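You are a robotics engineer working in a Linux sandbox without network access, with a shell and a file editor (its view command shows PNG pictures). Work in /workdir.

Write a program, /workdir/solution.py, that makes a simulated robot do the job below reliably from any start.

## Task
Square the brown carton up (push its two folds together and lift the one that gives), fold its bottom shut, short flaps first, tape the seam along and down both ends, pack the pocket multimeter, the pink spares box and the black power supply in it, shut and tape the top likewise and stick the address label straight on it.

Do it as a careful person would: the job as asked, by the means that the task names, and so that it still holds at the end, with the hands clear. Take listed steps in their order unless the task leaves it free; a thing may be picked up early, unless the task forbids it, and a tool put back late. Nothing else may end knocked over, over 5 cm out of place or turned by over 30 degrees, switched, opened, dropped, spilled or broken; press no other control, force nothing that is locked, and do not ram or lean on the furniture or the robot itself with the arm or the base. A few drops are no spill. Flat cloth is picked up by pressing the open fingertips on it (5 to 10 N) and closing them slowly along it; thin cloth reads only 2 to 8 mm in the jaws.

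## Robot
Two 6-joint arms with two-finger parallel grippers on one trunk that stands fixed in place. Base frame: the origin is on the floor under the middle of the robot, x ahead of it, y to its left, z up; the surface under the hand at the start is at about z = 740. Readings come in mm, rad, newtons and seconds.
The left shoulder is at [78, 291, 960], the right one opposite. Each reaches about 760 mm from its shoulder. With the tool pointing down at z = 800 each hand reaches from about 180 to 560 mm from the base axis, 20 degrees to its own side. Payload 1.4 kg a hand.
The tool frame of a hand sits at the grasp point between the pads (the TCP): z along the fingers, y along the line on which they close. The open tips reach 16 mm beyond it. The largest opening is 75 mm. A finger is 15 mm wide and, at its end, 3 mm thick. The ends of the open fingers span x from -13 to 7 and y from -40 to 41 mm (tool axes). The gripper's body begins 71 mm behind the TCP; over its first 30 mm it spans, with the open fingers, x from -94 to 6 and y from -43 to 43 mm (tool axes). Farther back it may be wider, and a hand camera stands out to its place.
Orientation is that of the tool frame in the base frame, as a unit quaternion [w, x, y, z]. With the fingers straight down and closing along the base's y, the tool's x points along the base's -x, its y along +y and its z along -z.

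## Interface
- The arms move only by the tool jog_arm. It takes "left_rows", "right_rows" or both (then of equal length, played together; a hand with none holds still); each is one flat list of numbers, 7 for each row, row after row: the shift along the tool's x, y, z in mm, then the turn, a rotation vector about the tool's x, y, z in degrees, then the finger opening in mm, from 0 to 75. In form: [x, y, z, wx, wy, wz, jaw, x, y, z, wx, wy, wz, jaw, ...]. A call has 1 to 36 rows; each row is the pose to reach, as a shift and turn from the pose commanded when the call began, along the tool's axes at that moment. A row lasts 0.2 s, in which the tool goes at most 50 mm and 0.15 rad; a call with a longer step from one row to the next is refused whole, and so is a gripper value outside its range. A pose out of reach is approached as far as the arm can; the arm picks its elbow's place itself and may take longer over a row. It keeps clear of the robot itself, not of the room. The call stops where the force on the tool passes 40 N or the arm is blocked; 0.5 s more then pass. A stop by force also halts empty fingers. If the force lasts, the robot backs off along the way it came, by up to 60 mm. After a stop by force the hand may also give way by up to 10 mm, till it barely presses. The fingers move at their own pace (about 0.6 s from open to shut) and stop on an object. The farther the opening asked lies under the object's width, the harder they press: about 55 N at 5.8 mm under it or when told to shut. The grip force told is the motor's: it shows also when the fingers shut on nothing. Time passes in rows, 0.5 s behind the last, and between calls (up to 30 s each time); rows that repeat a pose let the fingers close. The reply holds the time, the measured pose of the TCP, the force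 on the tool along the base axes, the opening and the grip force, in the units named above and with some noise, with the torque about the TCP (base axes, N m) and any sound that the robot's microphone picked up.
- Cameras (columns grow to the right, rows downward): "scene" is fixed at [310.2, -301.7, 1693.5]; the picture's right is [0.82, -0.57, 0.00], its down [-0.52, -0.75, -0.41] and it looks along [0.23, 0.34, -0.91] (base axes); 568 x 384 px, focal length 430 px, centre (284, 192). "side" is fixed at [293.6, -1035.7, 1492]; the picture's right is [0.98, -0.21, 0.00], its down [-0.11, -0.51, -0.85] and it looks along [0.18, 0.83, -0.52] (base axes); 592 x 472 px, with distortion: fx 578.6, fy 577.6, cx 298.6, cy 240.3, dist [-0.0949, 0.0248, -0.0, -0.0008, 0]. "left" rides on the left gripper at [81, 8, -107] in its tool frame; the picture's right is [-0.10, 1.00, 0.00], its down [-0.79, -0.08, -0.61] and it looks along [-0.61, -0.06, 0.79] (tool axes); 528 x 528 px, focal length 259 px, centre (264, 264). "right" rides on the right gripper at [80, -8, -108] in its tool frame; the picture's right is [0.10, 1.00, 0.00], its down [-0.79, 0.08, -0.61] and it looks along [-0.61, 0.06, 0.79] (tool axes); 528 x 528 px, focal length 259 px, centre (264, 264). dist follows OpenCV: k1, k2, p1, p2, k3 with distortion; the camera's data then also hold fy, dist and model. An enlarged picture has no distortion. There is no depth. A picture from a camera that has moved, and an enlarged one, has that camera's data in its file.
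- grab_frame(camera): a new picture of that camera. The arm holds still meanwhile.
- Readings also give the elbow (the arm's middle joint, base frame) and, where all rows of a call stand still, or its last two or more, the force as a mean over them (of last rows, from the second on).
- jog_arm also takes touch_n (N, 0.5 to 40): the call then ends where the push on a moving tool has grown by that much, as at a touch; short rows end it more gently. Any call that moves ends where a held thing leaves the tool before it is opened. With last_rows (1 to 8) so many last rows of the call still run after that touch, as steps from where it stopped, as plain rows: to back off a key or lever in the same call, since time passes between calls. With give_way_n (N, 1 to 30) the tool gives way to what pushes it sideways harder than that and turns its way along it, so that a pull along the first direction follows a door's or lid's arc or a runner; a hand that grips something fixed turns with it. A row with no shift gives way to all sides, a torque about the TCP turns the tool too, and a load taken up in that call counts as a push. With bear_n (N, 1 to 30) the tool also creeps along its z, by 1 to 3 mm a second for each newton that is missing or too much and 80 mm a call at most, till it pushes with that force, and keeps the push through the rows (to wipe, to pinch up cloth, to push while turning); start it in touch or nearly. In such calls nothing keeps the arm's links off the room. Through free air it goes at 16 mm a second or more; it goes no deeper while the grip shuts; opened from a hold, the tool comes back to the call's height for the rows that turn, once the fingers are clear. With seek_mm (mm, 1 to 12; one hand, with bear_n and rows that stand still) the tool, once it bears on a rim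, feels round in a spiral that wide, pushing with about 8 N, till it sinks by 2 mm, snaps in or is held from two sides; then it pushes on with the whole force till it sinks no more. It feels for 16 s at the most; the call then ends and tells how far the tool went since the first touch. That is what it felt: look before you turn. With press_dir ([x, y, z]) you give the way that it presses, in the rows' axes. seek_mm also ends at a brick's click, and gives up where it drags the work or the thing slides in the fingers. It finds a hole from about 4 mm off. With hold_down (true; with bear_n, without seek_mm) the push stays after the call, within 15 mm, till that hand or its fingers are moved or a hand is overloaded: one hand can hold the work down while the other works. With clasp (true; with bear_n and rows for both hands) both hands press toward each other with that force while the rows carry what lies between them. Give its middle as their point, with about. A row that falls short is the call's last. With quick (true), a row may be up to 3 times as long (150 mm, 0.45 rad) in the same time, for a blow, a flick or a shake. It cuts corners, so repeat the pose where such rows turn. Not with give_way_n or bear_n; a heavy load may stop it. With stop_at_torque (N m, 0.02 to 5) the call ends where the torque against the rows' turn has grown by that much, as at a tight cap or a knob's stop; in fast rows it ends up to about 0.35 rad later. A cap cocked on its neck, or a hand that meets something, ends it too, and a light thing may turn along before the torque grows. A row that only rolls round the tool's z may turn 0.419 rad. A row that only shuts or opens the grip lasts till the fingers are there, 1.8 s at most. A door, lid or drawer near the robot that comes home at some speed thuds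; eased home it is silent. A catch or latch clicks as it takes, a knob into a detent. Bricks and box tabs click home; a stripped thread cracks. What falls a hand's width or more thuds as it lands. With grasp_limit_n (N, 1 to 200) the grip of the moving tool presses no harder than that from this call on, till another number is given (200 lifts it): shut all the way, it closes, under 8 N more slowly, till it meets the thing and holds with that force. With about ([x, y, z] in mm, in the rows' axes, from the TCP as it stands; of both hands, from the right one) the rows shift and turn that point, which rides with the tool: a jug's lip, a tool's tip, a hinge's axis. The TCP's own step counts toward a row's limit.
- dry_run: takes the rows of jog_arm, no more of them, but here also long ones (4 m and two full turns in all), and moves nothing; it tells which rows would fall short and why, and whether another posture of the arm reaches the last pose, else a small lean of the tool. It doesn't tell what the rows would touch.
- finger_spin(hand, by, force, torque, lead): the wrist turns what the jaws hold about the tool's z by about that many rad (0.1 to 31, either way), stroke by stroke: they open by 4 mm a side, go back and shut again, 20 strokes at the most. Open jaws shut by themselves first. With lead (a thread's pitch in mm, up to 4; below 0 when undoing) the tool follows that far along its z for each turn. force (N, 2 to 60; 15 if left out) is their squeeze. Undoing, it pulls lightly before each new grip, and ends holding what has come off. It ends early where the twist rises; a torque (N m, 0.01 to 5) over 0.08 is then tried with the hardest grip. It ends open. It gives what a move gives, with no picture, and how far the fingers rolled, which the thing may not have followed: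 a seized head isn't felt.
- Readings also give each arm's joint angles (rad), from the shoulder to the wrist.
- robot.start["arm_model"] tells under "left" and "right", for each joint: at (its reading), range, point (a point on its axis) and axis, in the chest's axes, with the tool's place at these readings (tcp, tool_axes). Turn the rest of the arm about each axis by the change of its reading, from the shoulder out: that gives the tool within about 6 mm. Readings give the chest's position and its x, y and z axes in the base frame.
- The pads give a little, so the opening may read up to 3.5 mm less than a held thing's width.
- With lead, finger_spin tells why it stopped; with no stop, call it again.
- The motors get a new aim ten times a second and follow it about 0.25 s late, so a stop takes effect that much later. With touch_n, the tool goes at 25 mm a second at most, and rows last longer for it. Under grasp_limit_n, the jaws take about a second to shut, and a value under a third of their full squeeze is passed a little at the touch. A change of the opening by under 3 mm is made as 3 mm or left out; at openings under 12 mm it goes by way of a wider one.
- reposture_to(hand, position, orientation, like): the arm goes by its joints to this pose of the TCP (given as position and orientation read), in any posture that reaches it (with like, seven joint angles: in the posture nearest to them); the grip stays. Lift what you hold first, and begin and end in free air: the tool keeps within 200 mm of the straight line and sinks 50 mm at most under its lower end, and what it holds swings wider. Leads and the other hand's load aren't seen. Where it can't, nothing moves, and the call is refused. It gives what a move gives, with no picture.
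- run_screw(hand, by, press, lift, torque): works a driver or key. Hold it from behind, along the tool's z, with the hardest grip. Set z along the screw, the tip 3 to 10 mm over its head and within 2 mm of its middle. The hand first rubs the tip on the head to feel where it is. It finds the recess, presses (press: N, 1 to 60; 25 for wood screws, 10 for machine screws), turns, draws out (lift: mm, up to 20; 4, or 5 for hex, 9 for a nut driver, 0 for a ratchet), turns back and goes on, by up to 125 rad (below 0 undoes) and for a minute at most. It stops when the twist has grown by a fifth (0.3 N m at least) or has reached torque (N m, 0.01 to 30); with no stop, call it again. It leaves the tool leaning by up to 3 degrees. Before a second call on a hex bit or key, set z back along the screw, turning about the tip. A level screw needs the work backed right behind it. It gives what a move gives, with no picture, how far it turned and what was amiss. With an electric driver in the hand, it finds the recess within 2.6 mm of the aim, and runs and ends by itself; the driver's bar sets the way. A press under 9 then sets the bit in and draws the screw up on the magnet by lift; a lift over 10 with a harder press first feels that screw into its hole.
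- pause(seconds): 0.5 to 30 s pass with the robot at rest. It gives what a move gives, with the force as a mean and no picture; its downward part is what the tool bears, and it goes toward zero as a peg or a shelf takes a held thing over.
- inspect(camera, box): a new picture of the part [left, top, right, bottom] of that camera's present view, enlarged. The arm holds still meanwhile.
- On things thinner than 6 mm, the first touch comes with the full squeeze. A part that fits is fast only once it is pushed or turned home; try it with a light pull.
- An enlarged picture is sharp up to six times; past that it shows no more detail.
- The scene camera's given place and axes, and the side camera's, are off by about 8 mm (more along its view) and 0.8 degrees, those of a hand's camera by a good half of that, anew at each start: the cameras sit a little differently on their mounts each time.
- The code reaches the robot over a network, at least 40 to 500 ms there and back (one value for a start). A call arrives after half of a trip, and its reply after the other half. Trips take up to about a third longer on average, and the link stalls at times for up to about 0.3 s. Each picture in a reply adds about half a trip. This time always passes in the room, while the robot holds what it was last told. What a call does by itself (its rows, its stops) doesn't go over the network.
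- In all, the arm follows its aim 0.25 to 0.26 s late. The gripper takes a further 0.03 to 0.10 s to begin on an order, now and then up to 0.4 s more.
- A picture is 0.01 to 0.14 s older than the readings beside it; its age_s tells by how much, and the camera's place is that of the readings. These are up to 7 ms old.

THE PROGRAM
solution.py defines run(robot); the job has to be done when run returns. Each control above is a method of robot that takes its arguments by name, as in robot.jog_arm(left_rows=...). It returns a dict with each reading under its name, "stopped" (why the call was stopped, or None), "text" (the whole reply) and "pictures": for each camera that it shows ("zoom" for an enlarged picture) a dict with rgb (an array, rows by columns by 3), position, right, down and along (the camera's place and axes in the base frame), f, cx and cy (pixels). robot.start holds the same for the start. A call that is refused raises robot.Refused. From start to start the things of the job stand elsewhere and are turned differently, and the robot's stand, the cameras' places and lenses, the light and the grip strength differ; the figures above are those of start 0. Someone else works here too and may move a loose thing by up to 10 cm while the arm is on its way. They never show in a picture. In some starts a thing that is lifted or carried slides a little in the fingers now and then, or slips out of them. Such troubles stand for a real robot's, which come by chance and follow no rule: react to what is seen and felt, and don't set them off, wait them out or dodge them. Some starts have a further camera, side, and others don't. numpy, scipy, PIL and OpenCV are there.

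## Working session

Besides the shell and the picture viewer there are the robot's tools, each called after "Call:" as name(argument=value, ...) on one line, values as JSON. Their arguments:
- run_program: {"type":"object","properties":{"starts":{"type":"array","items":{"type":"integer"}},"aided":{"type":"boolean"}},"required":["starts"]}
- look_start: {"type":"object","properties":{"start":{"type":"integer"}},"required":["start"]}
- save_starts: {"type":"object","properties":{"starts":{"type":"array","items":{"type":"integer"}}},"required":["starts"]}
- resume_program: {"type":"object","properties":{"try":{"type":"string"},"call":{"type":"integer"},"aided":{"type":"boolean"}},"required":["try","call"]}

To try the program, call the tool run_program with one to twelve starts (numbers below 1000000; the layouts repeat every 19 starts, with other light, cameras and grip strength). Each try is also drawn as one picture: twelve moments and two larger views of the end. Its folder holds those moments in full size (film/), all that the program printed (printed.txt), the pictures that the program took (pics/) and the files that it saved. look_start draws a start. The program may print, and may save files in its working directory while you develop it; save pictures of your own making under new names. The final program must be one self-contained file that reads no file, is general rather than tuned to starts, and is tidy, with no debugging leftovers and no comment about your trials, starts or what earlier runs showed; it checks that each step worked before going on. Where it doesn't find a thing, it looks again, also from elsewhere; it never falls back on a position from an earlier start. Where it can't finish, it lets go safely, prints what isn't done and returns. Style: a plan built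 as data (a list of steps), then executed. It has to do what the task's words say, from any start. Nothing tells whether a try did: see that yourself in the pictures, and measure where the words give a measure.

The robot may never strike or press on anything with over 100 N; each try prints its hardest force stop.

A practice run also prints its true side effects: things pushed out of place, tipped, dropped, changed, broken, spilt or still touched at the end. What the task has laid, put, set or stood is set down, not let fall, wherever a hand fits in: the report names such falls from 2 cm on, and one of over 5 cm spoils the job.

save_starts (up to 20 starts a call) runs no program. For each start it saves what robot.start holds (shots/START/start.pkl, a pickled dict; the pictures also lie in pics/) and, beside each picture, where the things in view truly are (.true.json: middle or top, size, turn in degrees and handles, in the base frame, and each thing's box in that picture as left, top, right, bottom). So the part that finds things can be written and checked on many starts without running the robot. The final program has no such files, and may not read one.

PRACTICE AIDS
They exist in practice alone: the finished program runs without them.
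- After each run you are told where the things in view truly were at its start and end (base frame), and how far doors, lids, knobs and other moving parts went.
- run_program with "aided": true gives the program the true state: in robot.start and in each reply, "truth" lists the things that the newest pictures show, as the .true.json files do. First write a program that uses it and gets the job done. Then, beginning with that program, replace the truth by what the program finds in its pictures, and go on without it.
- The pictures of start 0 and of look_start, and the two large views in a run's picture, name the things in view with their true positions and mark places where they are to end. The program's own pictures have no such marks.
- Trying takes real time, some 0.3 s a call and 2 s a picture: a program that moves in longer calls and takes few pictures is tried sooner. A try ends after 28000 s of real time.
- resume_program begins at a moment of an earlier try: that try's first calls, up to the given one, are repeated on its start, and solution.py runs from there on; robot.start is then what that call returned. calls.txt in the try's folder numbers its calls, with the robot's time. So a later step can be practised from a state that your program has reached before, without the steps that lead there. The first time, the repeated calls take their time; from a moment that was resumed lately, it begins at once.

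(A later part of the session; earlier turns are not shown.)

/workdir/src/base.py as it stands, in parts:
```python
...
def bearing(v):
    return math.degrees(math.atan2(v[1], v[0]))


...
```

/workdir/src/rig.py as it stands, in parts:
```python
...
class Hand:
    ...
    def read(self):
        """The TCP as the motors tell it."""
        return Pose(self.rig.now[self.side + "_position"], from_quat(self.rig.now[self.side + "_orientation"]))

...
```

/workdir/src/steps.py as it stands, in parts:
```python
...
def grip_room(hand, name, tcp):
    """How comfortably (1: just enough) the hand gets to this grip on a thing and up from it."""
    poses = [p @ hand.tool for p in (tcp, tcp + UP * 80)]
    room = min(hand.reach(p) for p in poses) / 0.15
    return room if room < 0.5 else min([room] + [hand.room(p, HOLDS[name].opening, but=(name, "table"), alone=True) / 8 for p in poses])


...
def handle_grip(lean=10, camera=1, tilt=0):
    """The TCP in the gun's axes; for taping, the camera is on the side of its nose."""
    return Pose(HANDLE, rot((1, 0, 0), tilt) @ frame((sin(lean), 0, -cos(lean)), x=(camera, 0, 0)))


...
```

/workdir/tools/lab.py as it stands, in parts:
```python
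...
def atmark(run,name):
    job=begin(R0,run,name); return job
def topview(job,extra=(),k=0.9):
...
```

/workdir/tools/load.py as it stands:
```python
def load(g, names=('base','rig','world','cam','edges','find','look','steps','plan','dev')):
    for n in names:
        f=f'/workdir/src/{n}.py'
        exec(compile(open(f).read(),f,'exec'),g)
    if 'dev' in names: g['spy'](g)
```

```bash
cd /workdir; cat src/look.py; cat src/rig.py
```

```text
EYE = Pose((81, 0, -107), rot((0, -1, 0), 20))
SURVEY = {"left": [(300, 200), (480, 240), (620, 150), (340, 0), (560, 20), (420, -150), (640, -130)],
          "right": [(430, -590), (600, -520), (300, -330), (640, -300), (400, -130), (640, -100), (500, 60)]}
UNKNOWN = [block(ORIGIN, (150, 1100), (-900, 900), (TABLE, TABLE + 90)),
           block(ORIGIN, (615, 1100), (-900, 900), (TABLE, TABLE + 280))]


def viewpoints(hand, target, distance, dice, slant=(0, 50), toward=(0, 360), count=10):
    """Free poses from which the hand's camera looks at a target; slant and toward are ranges for the line of sight."""
    poses = []
    for _ in range(1500):
        lean = dice.uniform(*slant)
        sight = heading(dice.uniform(*toward)) * sin(lean) - UP * cos(lean)
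        eye = Pose(target - sight * distance * dice.uniform(0.8, 1.2), frame(sight, x=heading(dice.uniform(0, 360)) + UP * 0.3))
        pose = eye @ EYE.inv() @ hand.tool
        if hand.reach(pose) > 0.25 and hand.room(pose, 75) > 25:
            poses.append(pose)
            if len(poses) == count:
                break
    return poses


def survey_poses(hand, dice):
    """Poses that show all of the hand's side of the table, with the joints as differently bent as can be, in a short round."""
    chosen = [hand.goal]
    for x, y in SURVEY[hand.side] * 2:
        bent = np.array([hand.joints(p) for p in chosen])
        novelty = lambda pose: np.min(np.linalg.norm((bent - hand.joints(pose)) * vec(1.3, 1, 1, 1, 1, 0.5), axis=1))
        chosen += sorted(viewpoints(hand, vec(x, y, TABLE), 380, dice, count=6), key=novelty)[-1:]
    route = [chosen.pop(0)]
    while chosen:
        chosen.sort(key=lambda pose: norm((hand.joints(pose) - hand.joints(route[-1])) * SWEEP))
        route.append(chosen.pop(0))
    return route[1:]


class Job:
    """The robot, and what is known about the things on the table."""

    def __init__(self, rig):
        self.rig, self.left, self.right = rig, rig.left, rig.right
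        self.places, self.box, self.dice, self.attempt = {}, None, np.random.default_rng(1), 0
        self.edge = self.brink = self.work = self.kept_free = self.gun_home = None
        self.doubted, self.taped, self.packed = set(), set(), {}
        self.tidy, self.labelled = False, 0

    def know(self, name, place):
        self.places[name], self.rig.world[name] = place, [b.at(place) for b in BODIES[name]]

    def know_carton(self, box):
        self.box, self.rig.world["carton"] = box, box.boxes()
        self.rig.world.pop(FLAT, None)
        self.doubted.discard(FLAT)

    def hold(self, hand, name, grip):
        """The hand has a thing in its fingers; grip is the TCP in the thing's axes."""
        self.rig.world.pop(name, None)
        hand.held, hand.carried = name, carried_along(grip.inv(), HOLDS[name].balls)
        hand.use(grip.inv() @ HOLDS[name].point, HOLDS[name].load)

    def still_holds(self, hand):
        return hand.width > HOLDS[hand.held].width - 10

    def see_held(self, hand):
        """Find how the thing lies in the fingers now, and go by that if it has slid."""
        if not self.still_holds(hand):
            raise Trouble(f"the {hand.held} has slipped out of the fingers")
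        grip = HOLDS[hand.held].point @ hand.tool.inv()
        spread = (3, 0.5 if hand.held == GUN else 3, 3, 1)
        sighting = locate_held(self.snapshot(hand.side, bare=True), CLOSE_LOOKS[hand.held], hand.pose @ hand.tool.inv(), grip, spread)
        note("held", sighting.edges * 100, (sighting.found.inv() @ grip).p, np.degrees(rotvec(sighting.found.R.T @ grip.R))[1])
        if sighting.sure and max(np.divide(grip.gap(sighting.found), (3, 2))) > 1:
            self.hold(hand, hand.held, sighting.found)

    def see_label_held(self):
        """Find, with the right hand's camera, how the label hangs in the left hand's fingers."""
        hand = self.left
        sighting, bends = locate_label([self.snapshot("right", bare=True)], hand.pose, 12)
        note("hangs", sighting.edges * 100, (hand.pose.inv() @ sighting.found).p, np.degrees(rotvec(hand.pose.R.T @ sighting.found.R))[2], bends)
        if not sighting.sure:
            raise Trouble("the label is not to be seen in the fingers")
        hand.use(hand.tool @ hand.pose.inv() @ sighting.found)

    def snapshot(self, side, bare=False):
        rig, hand = self.rig, self.rig.hands[side]
        picture = rig.robot.grab_frame(camera=side)["pictures"][side]
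        balls = np.vstack([arm_balls(h.side, h.pose @ h.tool.inv(), h.width, None if bare else h.carried) for h in rig.hands.values()])
        return View(picture, side, hand.read, hand.pose @ hand.tool.inv(), hand.flaws.slip, balls, rig.world.get("carton", ()))

    def step_back(self, side, target, distance, slant=(15, 50), toward=(0, 360)):
        """Bring a hand's camera to a near-by place from which the other arm does not hide the target."""
        hand = self.rig.hands[side]

        def cost(pose):
            sight = string_of_balls(target, (pose @ hand.tool.inv() @ EYE).p, 40)
            return norm((hand.joints(pose) - hand.joints(hand.goal)) * SWEEP) - 8 * min(apart(sight, hand.other.balls()), 30)

        if poses := viewpoints(hand, target, distance, self.dice, slant, toward):
            with contextlib.suppress(Trouble):
                self.rig.travel(side, min(poses, key=cost))

    def glances(self, target, distance, sides, afresh):
        """Views of a target: from where the hands are, then from farther and farther off."""
        if not afresh:
            yield [self.snapshot(side) for side in sides]
        for factor in (1, 1.1, 1.3):
            for side in sides:
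                self.step_back(side, target, distance * factor)
            yield [self.snapshot(side) for side in sides]

    def sweep(self):
        """Views of all of the table."""
        views = []
        for side, hand in self.rig.hands.items():
            for x, y in () if hand.held else SURVEY[side]:
                self.step_back(side, vec(x, y, TABLE), 400)
                views.append(self.snapshot(side))
        yield views

    def see(self, name, *sides, afresh=False):
        """Find a thing anew, near its place or else anywhere; returns how far it is from where it was thought to be."""
        old, others, seen = self.places[name], self.rig.things(name, "table"), []
        moved, clear = lambda sighting: norm(np.multiply(old.gap(sighting.found), (1, 2))), 0.3 if name == FLAT else 0.42
        for views in itertools.chain(self.glances(self.rig.world[name][0].pose.p, 380 if name == FLAT else 300, sides, afresh), self.sweep()):
            sighting, seen = locate(views, LOOKS[name], old, 40, 15, others), seen + views
            if not sighting.sure or moved(sighting) > 20 or sighting.edges < clear:
                sighting = locate(seen, LOOKS[name], old, min(100 + 50 * len(seen), 450), 90 if name in ITEMS else 180, others)
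            if sighting.sure and (moved(sighting) < 20 or sighting.edges > clear):
                self.know(name, sighting.found)
                self.doubted.discard(name)
                return moved(sighting)
        raise Trouble(f"the {name} is not to be seen")

    def see_carton(self, *sides, afresh=False, or_else=(), trust=1.0):
        """Find the opened carton anew, as it is thought to be or else in one of the other given ways."""
        old, others = self.box, self.rig.things("carton", "table")
        for k, views in enumerate(self.glances(old.place.p + UP * 110, 370, sides, afresh)):
            sighting = max((locate_carton(views, box, 120 + 40 * k, 30 + 20 * k, others, trust) for box in (old, *or_else)), key=lambda s: s.merit)
            moved = norm(np.multiply(old.pose.gap(sighting.found.pose), (1, 2)))
            if sighting.doubt < (0.6 if moved > 10 else 1.2) and sighting.edges > (0.33 if moved > 10 else 0.25):
                self.know_carton(sighting.found)
                return moved
        raise Trouble("the carton is not to be seen")

    def in_place(self):
        """Whether the carton stands where the hands can work on it."""
        work, place = self.work[self.box.rim], self.box.place
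        nearer = (work @ vec(-310, 0, 0) - place @ vec(-310, 0, 0))[0] if self.box.rim == ON_BOTTOM and len(self.taped) < 2 else 0
        return self.box.stands and max(np.divide(work.gap(place), (28, 10))) < 1 and nearer < 13

    def follow_carton(self, *sides):
        moved = self.see_carton(*sides)
        if moved > 10 and not self.in_place():
            raise Trouble("the carton has been moved")
        return moved

    def approach(self, keys_for, see):
        """Bring the hands to the first of some keys, look again from there, and follow if the thing has moved."""
        moved = math.inf
        for _ in range(5):
            if not (keys := keys_for()):
                raise Trouble("the thing is out of reach")
            sides = [side for side in SIDES if side in keys[0]]
            for side in sides:
                hand = self.rig.hands[side]
                if side == sides[0] and apart(hand.balls(keys[0][side]), hand.other.balls()) < 12:
                    park(self, hand.other.side)
                self.rig.travel(side, keys[0][side], keys[0].get(side + "_jaw", 0))
            if moved < 10:
                return keys
            moved = see(*sides)
        raise Trouble("the thing does not stay in its place")


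def survey(job):
    """Look the table over from many sides, learn from that how the arms differ from their readings, and find the things."""
    rig, views = job.rig, []
    rig.world["unknown"] = UNKNOWN
    park(job, *SIDES)
    for side in SIDES:
        for pose in survey_poses(rig.hands[side], job.dice):
            rig.travel(side, pose, 75)
            views.append(job.snapshot(side))
        park(job, side)
    flaws = calibrate(views)

    def find(name):
        for view in views:
            view.pose = view.place(flaws[view.side])
        x, y, *reach = ZONES[name]
        sighting = locate(views, LOOKS[name], level((x, y, TABLE), -90), reach, 90 if name in (*ITEMS, LEAFLET) else 180)
        if not sighting.sure:
            raise Trouble(f"the {name} is not to be seen")
        return sighting.found

    flat = find(FLAT)
    shape = lambda x: LOOKS[FLAT].at(flat @ level(x[:3], x[3]))
    (_, _, rise, _), _ = refine(best_views(views, shape(np.zeros(4)), 16), shape, np.zeros(4), (5, 5, 5, 1))
    for side, hand in rig.hands.items():
        flaws[side].base = flaws[side].base - UP * rise
        hand.flaws = flaws[side]
        hand.goal = hand.pose
    for name in LOOKS:
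        job.know(name, find(name))
    (job.edge, job.brink), job.gun_home = table_edges(views), job.places[GUN]
    del rig.world["unknown"]
class Trouble(Exception):
    """A step did not work out."""


class Pose:
    def __init__(self, p, R=np.eye(3)):
        self.p, self.R = np.array(p, float), np.array(R, float)

    def __matmul__(self, other):
        if isinstance(other, Pose):
            return Pose(self.p + self.R @ other.p, self.R @ other.R)
        return np.asarray(other, float) @ self.R.T + self.p

    def __add__(self, shift):
        return Pose(self.p + shift, self.R)

    def __sub__(self, shift):
        return Pose(self.p - shift, self.R)

    def inv(self):
        return Pose(-self.R.T @ self.p, self.R.T)

    def toward(self, other, t):
        return Pose(self.p + (other.p - self.p) * t, self.R @ from_rotvec(rotvec(self.R.T @ other.R) * t))

    def turned(self, axis, deg, about=None):
        about = self.p if about is None else about
        Q = rot(axis, deg)
        return Pose(about + Q @ (self.p - about), Q @ self.R)

    def gap(self, other):
        """Distance (mm) and angle (degrees) to another pose."""
        return norm(other.p - self.p), math.degrees(norm(rotvec(self.R.T @ other.R)))


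ORIGIN, TIP = Pose((0, 0, 0)), Pose((3, 0, 16))
SPRINGS = vec(330, 280, 250, 11.5, 14, 10)
PLAY = np.radians(vec(0.035, 0.035, 0.035, 0.4, 0.4, 0.4))
FOOT_LEAN = np.radians(vec(0, -0.85, 0))
SWEEP = vec(500, 500, 400, 260, 200, 120)


def shoulder(side):
    return vec(60, 300 if side == "left" else -300, 960)


def pose_for(side, q):
    """The pose of the TCP at these joint angles."""
    s = 1.0 if side == "left" else -1.0
    r, n = heading(math.degrees(-s * q[0])), heading(math.degrees(-s * q[0]) + 90)
    fore, pitch, yaw = q[1] + q[2] - FORE_BEND, q[1] + q[2] + q[3], s * (q[4] - math.pi / 2)
    link = r * math.sin(pitch) + UP * math.cos(pitch)
    w = (shoulder(side) + r * (20 + UPPER * math.sin(q[1]) + FORE * math.sin(fore))
         + UP * (UPPER * math.cos(q[1]) + FORE * math.cos(fore)) + link * WRIST)
    z = link * math.cos(yaw) + n * math.sin(yaw)
    x0 = cross(n, link)
    x = x0 * math.cos(q[5]) - s * cross(z, x0) * math.sin(q[5])
    return Pose(w + z * HAND + x * CRANK, np.column_stack([x, cross(z, x), z]))


def own_weight(side, q):
    """The torques (N m) that the arm's own weight puts on its joints."""
    s = 1.0 if side == "left" else -1.0
    upper, fore, pitch = UPPER * math.sin(q[1]), FORE * math.sin(q[1] + q[2] - FORE_BEND), q[1] + q[2] + q[3]
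    yaw = s * (q[4] - math.pi / 2)
    hand = (WRIST + 50 * math.cos(yaw)) * math.sin(pitch)
    return vec(0, 2.95 * upper + 1.72 * fore + hand, 1.72 * fore + hand, hand, 50 * s * math.sin(yaw) * math.cos(pitch), 0) / 102


def jacobian(side, q, tool=TIP):
    """Shift (m) and turn (rad) of the working point for a radian of each joint."""
    at, columns = pose_for(side, q) @ tool, []
    for k in range(6):
        near = pose_for(side, q + np.eye(6)[k] * 1e-4) @ tool
        D = near.R @ at.R.T
        columns.append(vec(*(near.p - at.p) / 1000, D[2, 1], D[0, 2], D[1, 0]) / 1e-4)
    return np.column_stack(columns)


class Flaws:
    """How an arm differs from its readings: the joints' zeros, the place of its foot and the slip of its camera."""
    SPREAD = vec(0.012, 0.012, 0.015, 0.05, 0.025, 0.03, 11, 3, 3, 0.005, 0.005, 0.004, 3, 3, 9, 0.006, 0.006, 0.006)

    def __init__(self, side, x=np.zeros(18)):
        x, foot = x * self.SPREAD, Pose(shoulder(side))
        self.side, self.zero, self.slip = side, x[:6], Pose(x[12:15], from_rotvec(x[15:]))
        self.base = foot @ Pose(x[6:9], from_rotvec(x[9:12] + FOOT_LEAN)) @ foot.inv()

    def true(self, read, strain=lambda q: 0.0):
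        """The TCP as it truly is when the motors tell read."""
        q = joints_for(self.side, read.p, read.R)[0] + self.zero
        return self.base @ pose_for(self.side, q + PLAY * (own_weight(self.side, q) - strain(q)))

    def joints(self, tcp):
        """The true joint angles for a pose of the TCP, and the room left to their limits."""
        tcp = self.base.inv() @ tcp
        return joints_for(self.side, tcp.p, tcp.R, self.zero)


class Hand:
    """One arm: its working point (tool), where that is to be (goal) and what it is to exert there (push)."""

    def __init__(self, side, rig):
        self.side, self.rig = side, rig
        self.tool, self.load, self.held, self.carried = TIP, None, None, None
        self.flaws, self.push, self.bias = Flaws(side), np.zeros(3), np.zeros(6)
        self.aim, self.goal, self.astray = self.read, self.pose, False
        self.jaw = float(np.clip(self.width, 0, 75))

    @property
    def other(self):
        return self.rig.right if self is self.rig.left else self.rig.left

    @property
    def read(self):
        """The TCP as the motors tell it."""
        return Pose(self.rig.now[self.side + "_position"], from_quat(self.rig.now[self.side + "_orientation"]))

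    @property
    def pose(self):
        """The working point as it truly is."""
        return self.flaws.true(self.read, lambda q: self.strain(q, self.push)) @ self.tool

    @property
    def width(self):
        return self.rig.now[self.side + "_grip_width"]

    @property
    def force(self):
        return np.array(self.rig.now[self.side + "_force"])

    @property
    def miss(self):
        return self.pose.p - self.goal.p

    def use(self, tool, load=None):
        """Work with another point of the hand; load is the weight (N) it carries and its place from that point."""
        self.goal = self.goal @ self.tool.inv() @ tool
        self.tool, self.load, self.bias = tool, load, np.zeros(6)

    def joints(self, pose):
        return self.flaws.joints(pose @ self.tool.inv())[0]

    def posed(self, q):
        return self.flaws.base @ pose_for(self.side, q) @ self.tool

    def reach(self, pose):
        return self.flaws.joints(pose @ self.tool.inv())[1]

    def balls(self, pose=None, jaw=None):
        return arm_balls(self.side, (pose or self.goal) @ self.tool.inv(), self.jaw if jaw is None else jaw, self.carried)

    def room(self, pose, jaw=None, but=(), alone=False):
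        """How far the arm would be from the things around it and, unless alone, from the other arm."""
        balls = self.balls(pose, jaw)
        room = clearance(balls, self.rig.things(*but))
        room = min(room, np.min(balls[:-FOREARM_BALLS, 0] - balls[:-FOREARM_BALLS, 3]) - TRUNK_FRONT)
        return room if alone else min(room, apart(balls, self.other.balls()) - 10)

    def ease(self, pose, jaw, near, carton, beside=None):
        """Turn a pose about its working point no more than it takes to be in reach and clear of things and of the balls beside it."""
        boxes = [b for b in self.rig.things("carton") + carton if b.distance(pose.p) < 420]
        turned = lambda w: Pose(pose.p, pose.R @ from_rotvec(w))

        def lacks(w):
            balls = self.balls(turned(w), jaw)
            need = np.minimum(0.16 * np.linalg.norm(balls[:, :3] - pose.p, axis=1) - 4, 10) + balls[:, 3]
            rooms = [b.distance(balls[:, :3]) for b in boxes]
            if beside is not None:
                rooms.append(np.min(cdist(balls[:, :3], beside[:, :3]) - beside[:, 3], axis=1))
            return np.concatenate([w * 12, [150 * max(0.0, 0.17 - self.reach(turned(w)))], np.maximum(need - np.min(rooms, axis=0), 0)])

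        first = np.zeros(3) if near is None else rotvec(pose.R.T @ near.R)
        return turned(least_squares(lacks, first, x_scale=0.1, max_nfev=25, ftol=1e-3).x)

    def strain(self, q, push):
        """The joint torques that it takes to exert push and to bear the load."""
        if not self.load and not push.any():
            return np.zeros(6)
        weight, place = self.load or (0.0, np.zeros(3))
        torque = cross((pose_for(self.side, q) @ self.tool).R @ place / 1000, UP * weight)
        return jacobian(self.side, q, self.tool).T @ vec(*push + UP * weight, *torque)

    def command(self, goal, push):
        """The TCP pose to ask for, so that the springy joints leave the working point at goal."""
        q = self.joints(goal)
        give = self.strain(q, push) * (1 / SPRINGS + PLAY) - PLAY * own_weight(self.side, q)
        return pose_for(self.side, q - self.flaws.zero + self.bias + give)

    def trim(self, *held, gain=0.9):
        """Correct for what the hand missed its goal by, except along the directions in which something holds it."""
        for n in held:
            self.goal = self.goal + n * (n @ self.miss)
        q = self.joints(self.goal)
        J = jacobian(self.side, q, self.tool)
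        slip = vec(*-self.miss / 1000, *rotvec(self.goal.R @ self.pose.R.T))
        free = np.eye(6) - sum(np.outer(vec(*n, 0, 0, 0), vec(*n, 0, 0, 0)) for n in held)
        give = free @ (J / SPRINGS) @ J.T @ free
        self.bias = self.bias + gain * J.T @ np.linalg.solve(give + np.eye(6) * 1e-5, free @ slip) / SPRINGS


class Rig:
    """The robot, moved by poses in the base frame."""

    def __init__(self, robot):
        self.robot, self.now = robot, robot.start
        self.left, self.right = Hand("left", self), Hand("right", self)
        self.hands = {"left": self.left, "right": self.right}
        self.world = {"table": [TABLE_TOP], "stand": STAND}

    def things(self, *but):
        return [box for name, boxes in self.world.items() if name not in but for box in boxes]

    def heard(self, sound):
        return bool(re.search(rf"^heard.*\b{sound}\b", self.now["text"], re.MULTILINE))

    def go(self, *keys, speed=200.0, turn=40.0, rest=2, **options):
        """Move through keys ({side: pose, side_push: force, side_jaw: opening}); returns why it stopped, or None."""
        hands = [h for s, h in self.hands.items() if any(k.startswith(s) for key in keys for k in key)]
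        rows = {h.side: [] for h in hands}
        last = {h.side: h.aim for h in hands}
        for key in keys:
            ends = {h.side: (key.get(h.side, h.goal), key.get(h.side + "_push", h.push)) for h in hands}
            gaps = [h.goal.gap(ends[h.side][0]) for h in hands]
            parts = max([1] + [math.ceil(max(d / 120, a / 25)) for d, a in gaps])
            for k in range(1, parts + 1):
                aims = {h.side: h.command(h.goal.toward(ends[h.side][0], k / parts),
                                          h.push + (ends[h.side][1] - h.push) * k / parts) for h in hands}
                step, swing = min(48.0, key.get("speed", speed) * 0.2), min(8.2, key.get("turn", turn) * 0.2)
                n = max([key.get("rows", 1)] + [math.ceil(max(d / step, a / swing) - 1e-6)
                                                for d, a in (last[s].gap(aims[s]) for s in aims)])
                for h in hands:
                    jaw = key.get(h.side + "_jaw", h.jaw)
                    rows[h.side] += [(last[h.side].toward(aims[h.side], (i + 1) / n), jaw) for i in range(n)]
                last = aims
            for h in hands:
                h.goal, h.push = ends[h.side]
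                h.jaw = key.get(h.side + "_jaw", h.jaw)
        return self.play({s: r + r[-1:] * rest for s, r in rows.items()}, **options)

    def move(self, *keys, **options):
        why = self.go(*keys, **options)
        if why:
            raise Trouble(f"a hand was stopped: {why}")

    def play(self, rows, **options):
        for first in range(0, max(len(r) for r in rows.values()), 36):
            args = {}
            for s, r in rows.items():
                back, flat = self.hands[s].aim.inv(), []
                for pose, jaw in r[first:first + 36]:
                    step = back @ pose
                    flat += [*step.p, *np.degrees(rotvec(step.R)), np.clip(jaw, 0, 75)]
                args[s + "_rows"] = [round(float(x), 4) for x in flat]
            self.now = self.robot.jog_arm(**args, **options)
            short = [float(a) + 100 * float(b) for a, b in re.findall(r"short by ([\d.]+) mm and ([\d.]+) rad", self.now["text"])]
            why = self.now["stopped"] or ("out of reach" if max(short, default=0) > 9 else None)
            for s, r in rows.items():
                hand = self.hands[s]
                hand.astray = hand.astray or bool(why or short)
                hand.aim = hand.read if why else r[first:first + 36][-1][0]
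                if why:
                    hand.push, hand.bias = np.zeros(3), np.zeros(6)
                    hand.goal = hand.pose
            if why:
                return why
        return None

    def way(self, side, goal, jaw):
        """Poses that lead the hand to goal through free air: trees grown in the joints from both ends, then straightened."""
        hand, dice = self.hands[side], np.random.default_rng(0)
        jaw = max(jaw, hand.jaw)
        ends = [hand.joints(p) for p in (hand.goal, goal)]
        rooms = [hand.room(p, jaw) - 2 for p in (hand.goal, goal)]
        length = lambda a, b: np.linalg.norm((a - b) * SWEEP, axis=-1)
        steps = lambda a, b: np.linspace(a, b, 2 + int(length(a, b) / 18))[1:]

        def free(q):
            needs = [max(r, r * math.exp(-length(q, e) / 120)) + 0.08 * length(q, e) for r, e in zip(rooms, ends)]
            return hand.room(hand.posed(q), jaw) >= min(22.0, *needs)

        def grow(tree, to):
            route = min(tree, key=lambda route: length(route[-1], to))
            for q in itertools.takewhile(free, steps(route[-1], to)):
                route = route + [q]
                tree.append(route)
            return route

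        trees = [[[q]] for q in ends]
        routes = [grow(trees[0], ends[1]), [ends[1]]]
        for k in itertools.count():
            if length(routes[0][-1], routes[1][-1]) < 1e-6:
                break
            if k > 1500:
                raise Trouble(f"no free way for the {side} hand")
            q = ends[0] + (ends[1] - ends[0]) * dice.uniform() + dice.normal(0, 0.25 + min(k, 300) / 600, 6)
            routes[k % 2] = grow(trees[k % 2], np.clip(q, LIMITS[:, 0] + 0.25, LIMITS[:, 1] - 0.15))
            routes[1 - k % 2] = grow(trees[1 - k % 2], routes[k % 2][-1])
        route = routes[0] + routes[1][-2::-1]
        for _ in range(40 if k else 0):
            i, j = sorted(dice.integers(0, len(route), 2))
            if j > i + 2 and all(free(q) for q in steps(route[i], route[j])):
                route[i + 1:j + 1] = list(steps(route[i], route[j]))
        return [hand.posed(q) for q in route[2:-1:2]] + [goal]

    def travel(self, side, goal, jaw=None, speed=230.0, **options):
        """Move one hand through free air."""
        hand = self.hands[side]
        jaw = hand.jaw if jaw is None else jaw
        hand.bias = np.zeros(6)
        keys = [{side: p, side + "_push": np.zeros(3), side + "_jaw": jaw} for p in self.way(side, goal, jaw)]
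        self.move(*keys, speed=speed, **options)
        if hand.astray:
            with contextlib.suppress(self.robot.Refused):
                self.now = self.robot.reposture_to(hand=side, position=hand.aim.p.tolist(), orientation=to_quat(hand.aim.R),
                                                   like=self.now[side + "_joint angles"])
                hand.astray = False

    def let_go(self, *sides):
        """Stop pushing, and leave the hands where they are."""
        for side in sides:
            self.hands[side].bias = np.zeros(6)
        self.go({**{s: Pose(self.hands[s].pose.p, self.hands[s].goal.R) for s in sides}, **{s + "_push": np.zeros(3) for s in sides}},
                speed=80, rest=0)

    def grip(self, side, opening, **options):
        return self.go({side + "_jaw": opening}, rest=1, **options)

    def pause(self, seconds=0.5):
        self.now = self.robot.pause(seconds=seconds)
```

```bash
cd /workdir; cat > /tmp/w/t1.py <<'E'
exec(open('/workdir/tools/lab.py').read())
job=atmark('071_start28','trouble2')
for k,p in job.places.items(): print(k,p.p.round(),round(bearing(p.R[:,0])))
print('home',job.gun_home.p.round(),bearing(job.gun_home.R[:,0]), job.edge, job.brink)
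g=job.places[GUN]
print('handle',(g@HANDLE).round())
for cam in (1,-1):
  for tilt in (0,12,-12,20,-20):
    print(cam,tilt,[round(grip_room(job.right,GUN,g@handle_grip(lean,cam,tilt)),2) for lean in (-50,-40,-30,-20,-10,0,10,20,30,40,50)])
Image.fromarray(topview(job,[g@HANDLE])).save('/workdir/v/a.png')
job=atmark('071_start28','long')
for k,p in job.places.items(): print(k,p.p.round(),round(bearing(p.R[:,0])))
E
python3 /tmp/w/t1.py; sed -n '190,200p' runs/071_start28/calls.txt | cut -c1-200
```

```text
flat carton [ 383. -174.  740.] -81
pocket multimeter [388. 103. 740.] -167
pink spares box [362. 237. 740.] -60
black power supply [261. 162. 740.] -121
address label [498.  65. 740.] -88
tape gun [ 563. -532.  740.] 103
leaflet [ 609. -292.  740.] -91
home [ 384. -582.  740.] 31.92739853646049 152.0 322.0
handle [ 609. -612.  766.]
1 0 [0.4, -2.63, -5.75, -8.92, -12.1, -15.25, -18.31, -21.25, -24.02, -26.57, -29.16]
1 12 [-3.24, -6.63, -9.92, -13.11, -16.16, -19.07, -21.8, -24.32, -26.6, -28.61, -30.69]
1 -12 [np.float64(3.72), 1.31, -1.62, -4.77, -8.06, -11.44, -14.85, -18.22, -21.5, -24.61, -27.78]
1 20 [-5.66, -9.29, -12.69, -15.87, -18.83, -21.58, -24.09, -26.34, -28.31, -30.05, -31.75]
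1 -20 [np.float64(3.71), 3.84, 1.05, -2.07, -5.43, -8.96, -12.6, -16.27, -19.9, -23.4, -26.98]
-1 0 [np.float64(-2.6), np.float64(-2.19), np.float64(-2.0), -2.91, -5.77, -8.8, -11.95, -15.16, -18.36, -21.47, -24.42]
-1 12 [np.float64(-2.93), np.float64(-2.33), -4.01, -6.94, -9.93, -12.96, -15.97, -18.92, -21.77, -24.46, -26.93]
-1 -12 [np.float64(-2.18), np.float64(-1.93), np.float64(-1.86), np.float64(-1.93), np.float64(-2.13), -4.61, -7.91, -11.39, -14.97, -18.55, -22.01]
-1 20 [np.float64(-3.08), -3.36, -6.49, -9.59, -12.65, -15.66, -18.58, -21.37, -24.0, -26.42, -28.6]
-1 -20 [np.float64(-1.85), np.float64(-1.68), np.float64(-1.69), np.float64(-1.83), np.float64(-2.1), np.float64(-2.49), -5.25, -8.92, -12.79, -16.71, -20.52]
flat carton [ 383. -174.  740.] -81
pocket multimeter [388. 103. 740.] -167
pink spares box [362. 237. 740.] -60
black power supply [261. 162. 740.] -121
address label [498.  65. 740.] -88
tape gun [ 384. -582.  740.] 32
leaflet [ 609. -292.  740.] -91
190 601.9 s grab_frame
191 604.0 s jog_arm
192 605.6 s jog_arm
193 609.0 s jog_arm
194 610.5 s jog_arm
195 612.9 s jog_arm
196 613.4 s grab_frame
197 617.8 s jog_arm
198 618.3 s grab_frame
199 619.8 s jog_arm
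200 621.4 s jog_arm
```

```bash
cd /workdir; for r in runs/06[2-9]_* runs/07[01]_*; do n=$(grep -c 'left the tool' $r/log.txt); t=$(grep -E '^TROUBLE' $r/log.txt | sed 's/^TROUBLE //; s/stopped in row.*hand): //; s/; the comm.*@/ @/' | cut -c1-70 | uniq -c | tr -s ' ' | tr '\n' ';' | cut -c1-260); echo "$(basename $r) $t"; done; cat src/dev.py | head -150
```

```text
062_start0 
062_start10  1 ps a hand was stopped: the held thing left the tool @pack:608>pick_up:; 1 tape2 there is tape missing on the left end @tape:490>check_tape:512; 1 back a hand was stopped: the held thing left the tool @return_gun:222>;
062_start14 
062_start16  1 pm a hand was stopped: the force on the tool passed its limit at 66 N ; 1 slid the carton is not to be seen @slide_carton:531; 1 slid the carton is not to be seen @slide_carton:544;
062_start7 
062_start9  1 short a hand was stopped: the arm was blocked (hand on the other arm) ; 1 tape a hand was stopped: the held thing left the tool @tape:463; 1 tape the tape gun has been moved @tape:461>lay_gun_ready:214>shift_gun;
063_start16 
064_start16 
065_start1  1 square the flat carton is not to be seen @square_up:293>slide_flat_car; 1 tape there is tape missing on the seam @tape:530>check_tape:552; 4 slid a hand was stopped: out of reach @slide_carton:577;
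065_start2  1 room a hand was stopped: the force on the tool changed by as much as w; 1 long2 the long flaps are caught @fold_long_flaps:446>fold:396; 1 label a hand was stopped: out of reach @press_label:809;
065_start3  1 gun a hand was stopped: the held thing left the tool @lay_gun_ready:25; 1 ps a hand was stopped: the held thing left the tool @pack:662>pick_up:;
065_start4  5 stood no free way for the left hand @stand_up:352; 1 stood the carton is not to be seen @stand_up:367;
065_start5  1 stood the carton is not to be seen @stand_up:367; 1 slid the carton is not to be seen @slide_carton:586; 2 short the carton is not to be seen @;
065_start6 
065_start8 
066_start1  1 tape there is tape missing on the seam @check_tape:552;
067_start1 
068_start1 
068_start10 
068_start11  6 gun the tape gun is out of reach @lay_gun_ready:254>shift_gun:244;
068_start12  1 room a hand was stopped: the force on the tool changed by as much as w; 1 room the black power supply is not to be seen @make_room:230>move_asid; 4 room the black power supply is not to be seen @;
068_start13  1 pp the pink spares box is not in the fingers @pack:696>pick_up:102;
068_start4  2 survey the pictures do not agree @; 1 pm the carton has been moved @pack:699; 1 pp a hand was stopped: the held thing left the tool @pack:694>hand_ove;
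068_start9  1 pm the pocket multimeter is not in the fingers @pack:696>pick_up:102; 1 label a hand was stopped: out of reach @press_label:843;
069_start11  1 room the thing is out of reach @make_room:244>drag_item:208; 1 room the pink spares box is not in the fingers @make_room:244>move_asi; 3 pm the pocket multimeter is out of reach @pack:710>hand_over:704;
069_start12 
069_start15  5 survey the pink spares box is not to be seen @;
069_start16 
069_start17 
069_start18  1 tape there is tape missing on the right end @tape:578>check_tape:600;
070_start19  1 pm the pocket multimeter is not in the fingers @pack:727>pick_up:105;
070_start20  1 pp a hand was stopped: the force on the tool changed by as much as was;
070_start21 
070_start22 
070_start23  1 ps a hand was stopped: the held thing left the tool @pack:727>pick_up:;
070_start30  1 room the pink spares box is not in the fingers @make_room:259>move_asi; 5 room there is no other place for the pink spares box @make_room:261;
070_start34  1 pm a hand was stopped: the held thing left the tool @pack:727>pick_up:;
071_start24 
071_start25 
071_start26  1 pp the pink spares box is not in the fingers @pack:734>hand_over:726>s;
071_start27  1 long2 the long flaps are caught @fold_long_flaps:507>fold:459;
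071_start28  1 tape a hand was stopped: the held thing left the tool @tape:567; 5 tape the tape gun is out of reach @tape:565;
071_start29 
071_start49  1 room the pocket multimeter has been moved @make_room:265>clear_away:26;
# development helpers (never part of the final program)
import json, pickle, os, time, sys
from PIL import Image
np.set_printoptions(precision=1, suppress=True, linewidth=200)
_log = open('log.txt', 'a')
def L(*a):
    print(*a, file=_log); _log.flush()
_n = [0]
def savepic(pic, name, rig=None, truth=None):
    Image.fromarray(pic['rgb']).save(name + '.png')
    d = {k: v for k, v in pic.items() if k != 'rgb'}
    if rig is not None:
        d['now'] = {k: v for k, v in rig.now.items() if k not in ('pictures', 'truth', 'text')}
    d['truth'] = truth
    pickle.dump(d, open(name + '.pkl', 'wb'))
def proj(pic, P):
    d = np.asarray(P, float) - pic['position']
    z = d @ np.asarray(pic['along'])
    return np.stack([pic['cx'] + pic['f'] * (d @ np.asarray(pic['right'])) / z, pic['cy'] + pic['f'] * (d @ np.asarray(pic['down'])) / z], -1)
FIX = {}; TR = {}
def fixed_cam(rig, cam):
    if cam not in FIX:
        FIX[cam] = rig.robot.start.get('pictures', {}).get(cam) or rig.robot.grab_frame(camera=cam)['pictures'][cam]
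    return FIX[cam]
def snap(rig, name, cam='side', at=None, size=250):
    if at is None:
        r = rig.robot.grab_frame(camera=cam); pic = r['pictures'][cam]
    else:
        base = fixed_cam(rig, cam) if cam in ('side', 'scene') else rig.robot.grab_frame(camera=cam)['pictures'][cam]
        u = proj(base, at); H, W = base['rgb'].shape[:2]
        s = base['f'] * size / np.linalg.norm(np.asarray(at) - base['position'])
        sy = s * H / W
        u = [min(max(u[0], s), W - s), min(max(u[1], sy), H - sy)]
        box = [max(0, u[0] - s), max(0, u[1] - sy), min(W, u[0] + s), min(H, u[1] + sy)]
        r = rig.robot.inspect(camera=cam, box=[int(round(b)) for b in box]); pic = r['pictures']['zoom']
    _n[0] += 1
    savepic(pic, f's{_n[0]:03d}_{name}_{cam}', rig, list(TR.values()))
    return pic
CALLS = []
class Counted:
    def __init__(self, robot, n=0):
        self._r, self.n = robot, n
        self.start, self.Refused = robot.start, robot.Refused
    def __getattr__(self, name):
        f = getattr(self._r, name)
        def call(**k):
            self.n += 1
            r = f(**k)
            for x in (r.get('truth') or []): TR[x['name']] = x
            if r.get('stopped') or 'out of reach' in r.get('text', ''): L('   !! call', self.n, r.get('stopped'), [l for l in r['text'].splitlines() if 'reach' in l][:1])
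            if r.get('sound'): L('   sound', self.n, r['sound'])
            return r
        return call
def pk(o):
    return ('P', o.p, o.R) if isinstance(o, Pose) else {k: pk(v) for k, v in o.items()} if isinstance(o, dict) else [pk(v) for v in o] if isinstance(o, list) else ('O', type(o).__name__, pk({k: v for k, v in o.__dict__.items() if k not in ('rig', 'robot')})) if type(o).__name__ in globals() and hasattr(o, '__dict__') and not isinstance(o, np.ndarray) else o
def unpk(o):
    if isinstance(o, tuple) and len(o) == 3 and isinstance(o[0], str) and o[0] == 'P': return Pose(o[1], o[2])
    if isinstance(o, tuple) and len(o) == 3 and isinstance(o[0], str) and o[0] == 'O':
        x = globals()[o[1]].__new__(globals()[o[1]]); x.__dict__.update(unpk(o[2])); return x
    return {k: unpk(v) for k, v in o.items()} if isinstance(o, dict) else [unpk(v) for v in o] if isinstance(o, list) else o
JOB=[None]; FAKE=os.getcwd().startswith('/tmp/fake')
def mark(job, name):
    rig=job.rig; state={k:v for k,v in job.__dict__.items() if k not in('rig','left','right')}
    pickle.dump(dict(n=rig.robot.n, hands=pk(rig.hands), world=pk(rig.world), now={k: v for k, v in rig.now.items() if k != 'pictures'}, tr=TR, fix=FIX, frame=pk(FRAME), state=pk(state)), open(f'mark_{name}.pkl', 'wb'))
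    L(f'MARK {name} call {rig.robot.n} t={rig.now["clock"]:.0f}')
def begin(robot, run=None, name=None):
    if run is None:
        rig = Rig(Counted(robot)); TR.update({x['name']: x for x in robot.start.get('truth') or []})
        for c in ('side', 'scene'):
            if c in robot.start['pictures']: FIX[c] = robot.start['pictures'][c]
        JOB[0]=Job(rig); return JOB[0]
    import glob
    m = pickle.load(open(glob.glob(f'/workdir/runs/{run}*/mark_{name}.pkl')[0], 'rb'))
    rig = Rig.__new__(Rig); rig.robot = Counted(robot, m['n']); rig.now = m['now']
    rig.hands = unpk(m['hands']); rig.left, rig.right = rig.hands['left'], rig.hands['right']
    for h in rig.hands.values(): h.rig = rig; h.__dict__.setdefault('astray',False)
    rig.world = {**unpk(m['world']),'stand':STAND}; TR.update(m['tr']); FIX.update(m['fix']); FRAME[:]=unpk(m['frame'])
    JOB[0]=job=Job(rig); job.__dict__.update(unpk(m['state'])); job.brink=job.brink or 300; job.packed=job.packed if isinstance(job.packed,dict) else dict.fromkeys(job.packed,ORIGIN); job.labelled=int(job.labelled); return job
FRAME=[]
def note(*a):
    rig=JOB[0].rig
    if os.environ.get("N")==a[0]: print(*a)
    if not FAKE: line(rig,' '.join(str(np.round(x,1)) if not isinstance(x,str) else x for x in a)+' '+' '.join(x[7:] for x in rig.now['text'].splitlines() if x.startswith('heard')))
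def true_place(name):
    key,off,k={FLAT:('brown carton',(0,0,0),0),GUN:('blue tape gun',(35,11,0),0),LEAFLET:('carton leaflet',(0,-93,0),0),LABEL:(LABEL,(0,0,0),0)}.get(name,(name,(0,0,0),90))
    if key in TR: return level((*TR[key]['centre'][:2],TABLE),TR[key]['yaw']+k)@Pose(off)
def off(p,t,period=360):
    if t is None or not FRAME: return ''
    t=FRAME[0]@t; return f'err {(t.inv()@p.p)[:2]} {wrap(bearing(p.R[:,0])-bearing(t.R[:,0]),period):.1f}'
def spy(g):
    snap0,loc0,lc0,survey0=Job.snapshot,locate,locate_carton,survey
    def snapshot(self,side,bare=False):
        v=snap0(self,side,bare); _n[0]+=1; v.n=_n[0]; f=f'p{_n[0]:03d}_{"held_" if bare else ""}{side}'; Image.fromarray(v.rgb).save(f+'.png')
        pickle.dump(dict(view=pk({k:x for k,x in v.__dict__.items() if k not in('rgb','shade','edges','free')}),free=np.packbits(v.free),truth=dict(TR),box=pk(self.box),world=pk(self.rig.world),frame=pk(FRAME),hands=pk(self.rig.hands),now={k:x for k,x in self.rig.now.items() if k!='pictures'},places=pk(self.places)),open(f+'.pkl','wb')); return v
    def loc(views,outline,*a):
        t=time.time(); s=loc0(views,outline,*a); n=next(k for k,o in [*LOOKS.items(),*INSIDE_LOOKS.items()] if o is outline)
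        if len(views)<5 or not s.sure: L(f'   see {n.split()[0 if n==SPARES else -1]} p{views[0].n} e{s.edges:.2f} c{s.colours:.2f} d{s.doubt:.1f} {"" if s.sure else "UNSURE"} moved',vec(*a[0].gap(s.found)),off(s.found,true_place(n),180 if n in ITEMS else 360))
        return s
    def lc(views,box,*a):
        t=time.time(); s=lc0(views,box,*a); b=s.found; w=[TR.get(f'brown carton {k} wall') for k in SIDES]
        tp=level((*(np.add(w[0]['centre'],w[1]['centre'])/2)[:2],TABLE),TR['brown carton']['yaw']) if all(w) else None
        L(f'   see box p{views[0].n} e{s.edges:.2f} d{s.doubt:.1f} {"" if s.sure else "UNSURE"} moved',vec(*box.pose.gap(b.pose)),off(b.place,tp,180),f'skew {b.skew:.0f}/{90-w[0]["now"] if w[0] else 0:.0f}',np.round(list(b.folded.values())).astype(int),flaps(),f'{time.time()-t:.0f}s')
        return s
    def sv(job):
        survey0(job); N=[n for n in job.places if true_place(n)]
        if N:
            A,B=(np.array([f(n).p[:2] for n in N]) for f in(true_place,job.places.get)); a,b=A-A.mean(0),B-B.mean(0); R=rot(UP,math.degrees(math.atan2(np.sum(a[:,0]*b[:,1]-a[:,1]*b[:,0]),np.sum(a*b))))
            FRAME[:]=[Pose(vec(*B.mean(0),0)-R@vec(*A.mean(0),0),R)]; L('survey edge',job.edge,job.brink,'worst',round(max(norm((FRAME[0]@true_place(n)).p-job.places[n].p) for n in N),1))
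    if not FAKE: Job.snapshot=snapshot; g['locate']=loc; g['locate_carton']=lc; PLAN[0]=PLAN[0]._replace(action=sv)
MARKS=dict(zip([x.name for x in PLAN],'survey share room square stood slid short tuck long tape up pm aside pp ps short2 tuck2 long2 tape2 back got laid label'.split()))
class Stop(BaseException): pass
LAST=[None]; NT=[0,99]
def done(job,step):
    n=MARKS[step.name]
    if FAKE: L(n)
    else: mark(job,n)
    if n==LAST[0]: raise Stop
def failed(job,step,e):
    import traceback; NT[0]+=1; L('TROUBLE',MARKS[step.name],e,'@'+'>'.join(f'{f.name}:{f.lineno}' for f in traceback.extract_tb(e.__traceback__) if f.filename.endswith('steps.py')))
    if not FAKE: line(job.rig,'   at'); snap(job.rig,'trouble','scene'); mark(job,f'trouble{NT[0]}')
    if NT[0]>=NT[1] or FAKE: raise Stop
def play(job,last=None,troubles=99,upset=False):
    LAST[0]=last; NT[:]=0,troubles
    try:
        if upset: free_hands(job); take_stock(job)
        left=carry_out(job,PLAN); L('LEFT',[MARKS[x.name] for x in left]); free_hands(job)
    except Stop: pass
    except Exception:
        import traceback
        if FAKE: raise
        L(traceback.format_exc(limit=-4))
def flaps():
    return ' '.join(f"{''.join(w[0] if w not in ('bottom','back') else ('B' if w=='bottom' else 'k') for w in n.split()[2:4])}={x['now']:.0f}" for n,x in sorted(TR.items()) if 'now' in x and abs(x['now'])>0.6 and 'back wall' not in n and 'right wall' not in n)
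def line(rig, tag, sides=SIDES):
    c = TR.get('brown carton', {})
    L(tag, *(s[0]+'m%d,%d,%d F%d,%d,%d'%(*np.round(rig.hands[s].miss),*np.round(rig.now.get(s+"_mean force",rig.now[s+"_force"]))) for s in sides), flaps(), 'C', *(int(v) for v in [*c.get('centre',()),c.get('yaw',0),c.get('tilt',0)]))
def dsnap(name,size=110):
    if FAKE: return
    job=JOB[0]; snap(job.rig,name,'side' if 'side' in FIX else 'scene',label_place(job.box)@vec(0,20,10),size)
def snap_on(tag,size=120,at=None):
    """take zoomed pictures whenever note(tag) is called"""
    g=globals(); old=g['note']
    def n2(*a):
        old(*a); rig=JOB[0].rig
        if a[0]==tag:
            for c in FIX: snap(rig,tag,c,at() if at else (rig.left.pose.p+rig.right.pose.p)/2,size)
    g['note']=n2
```

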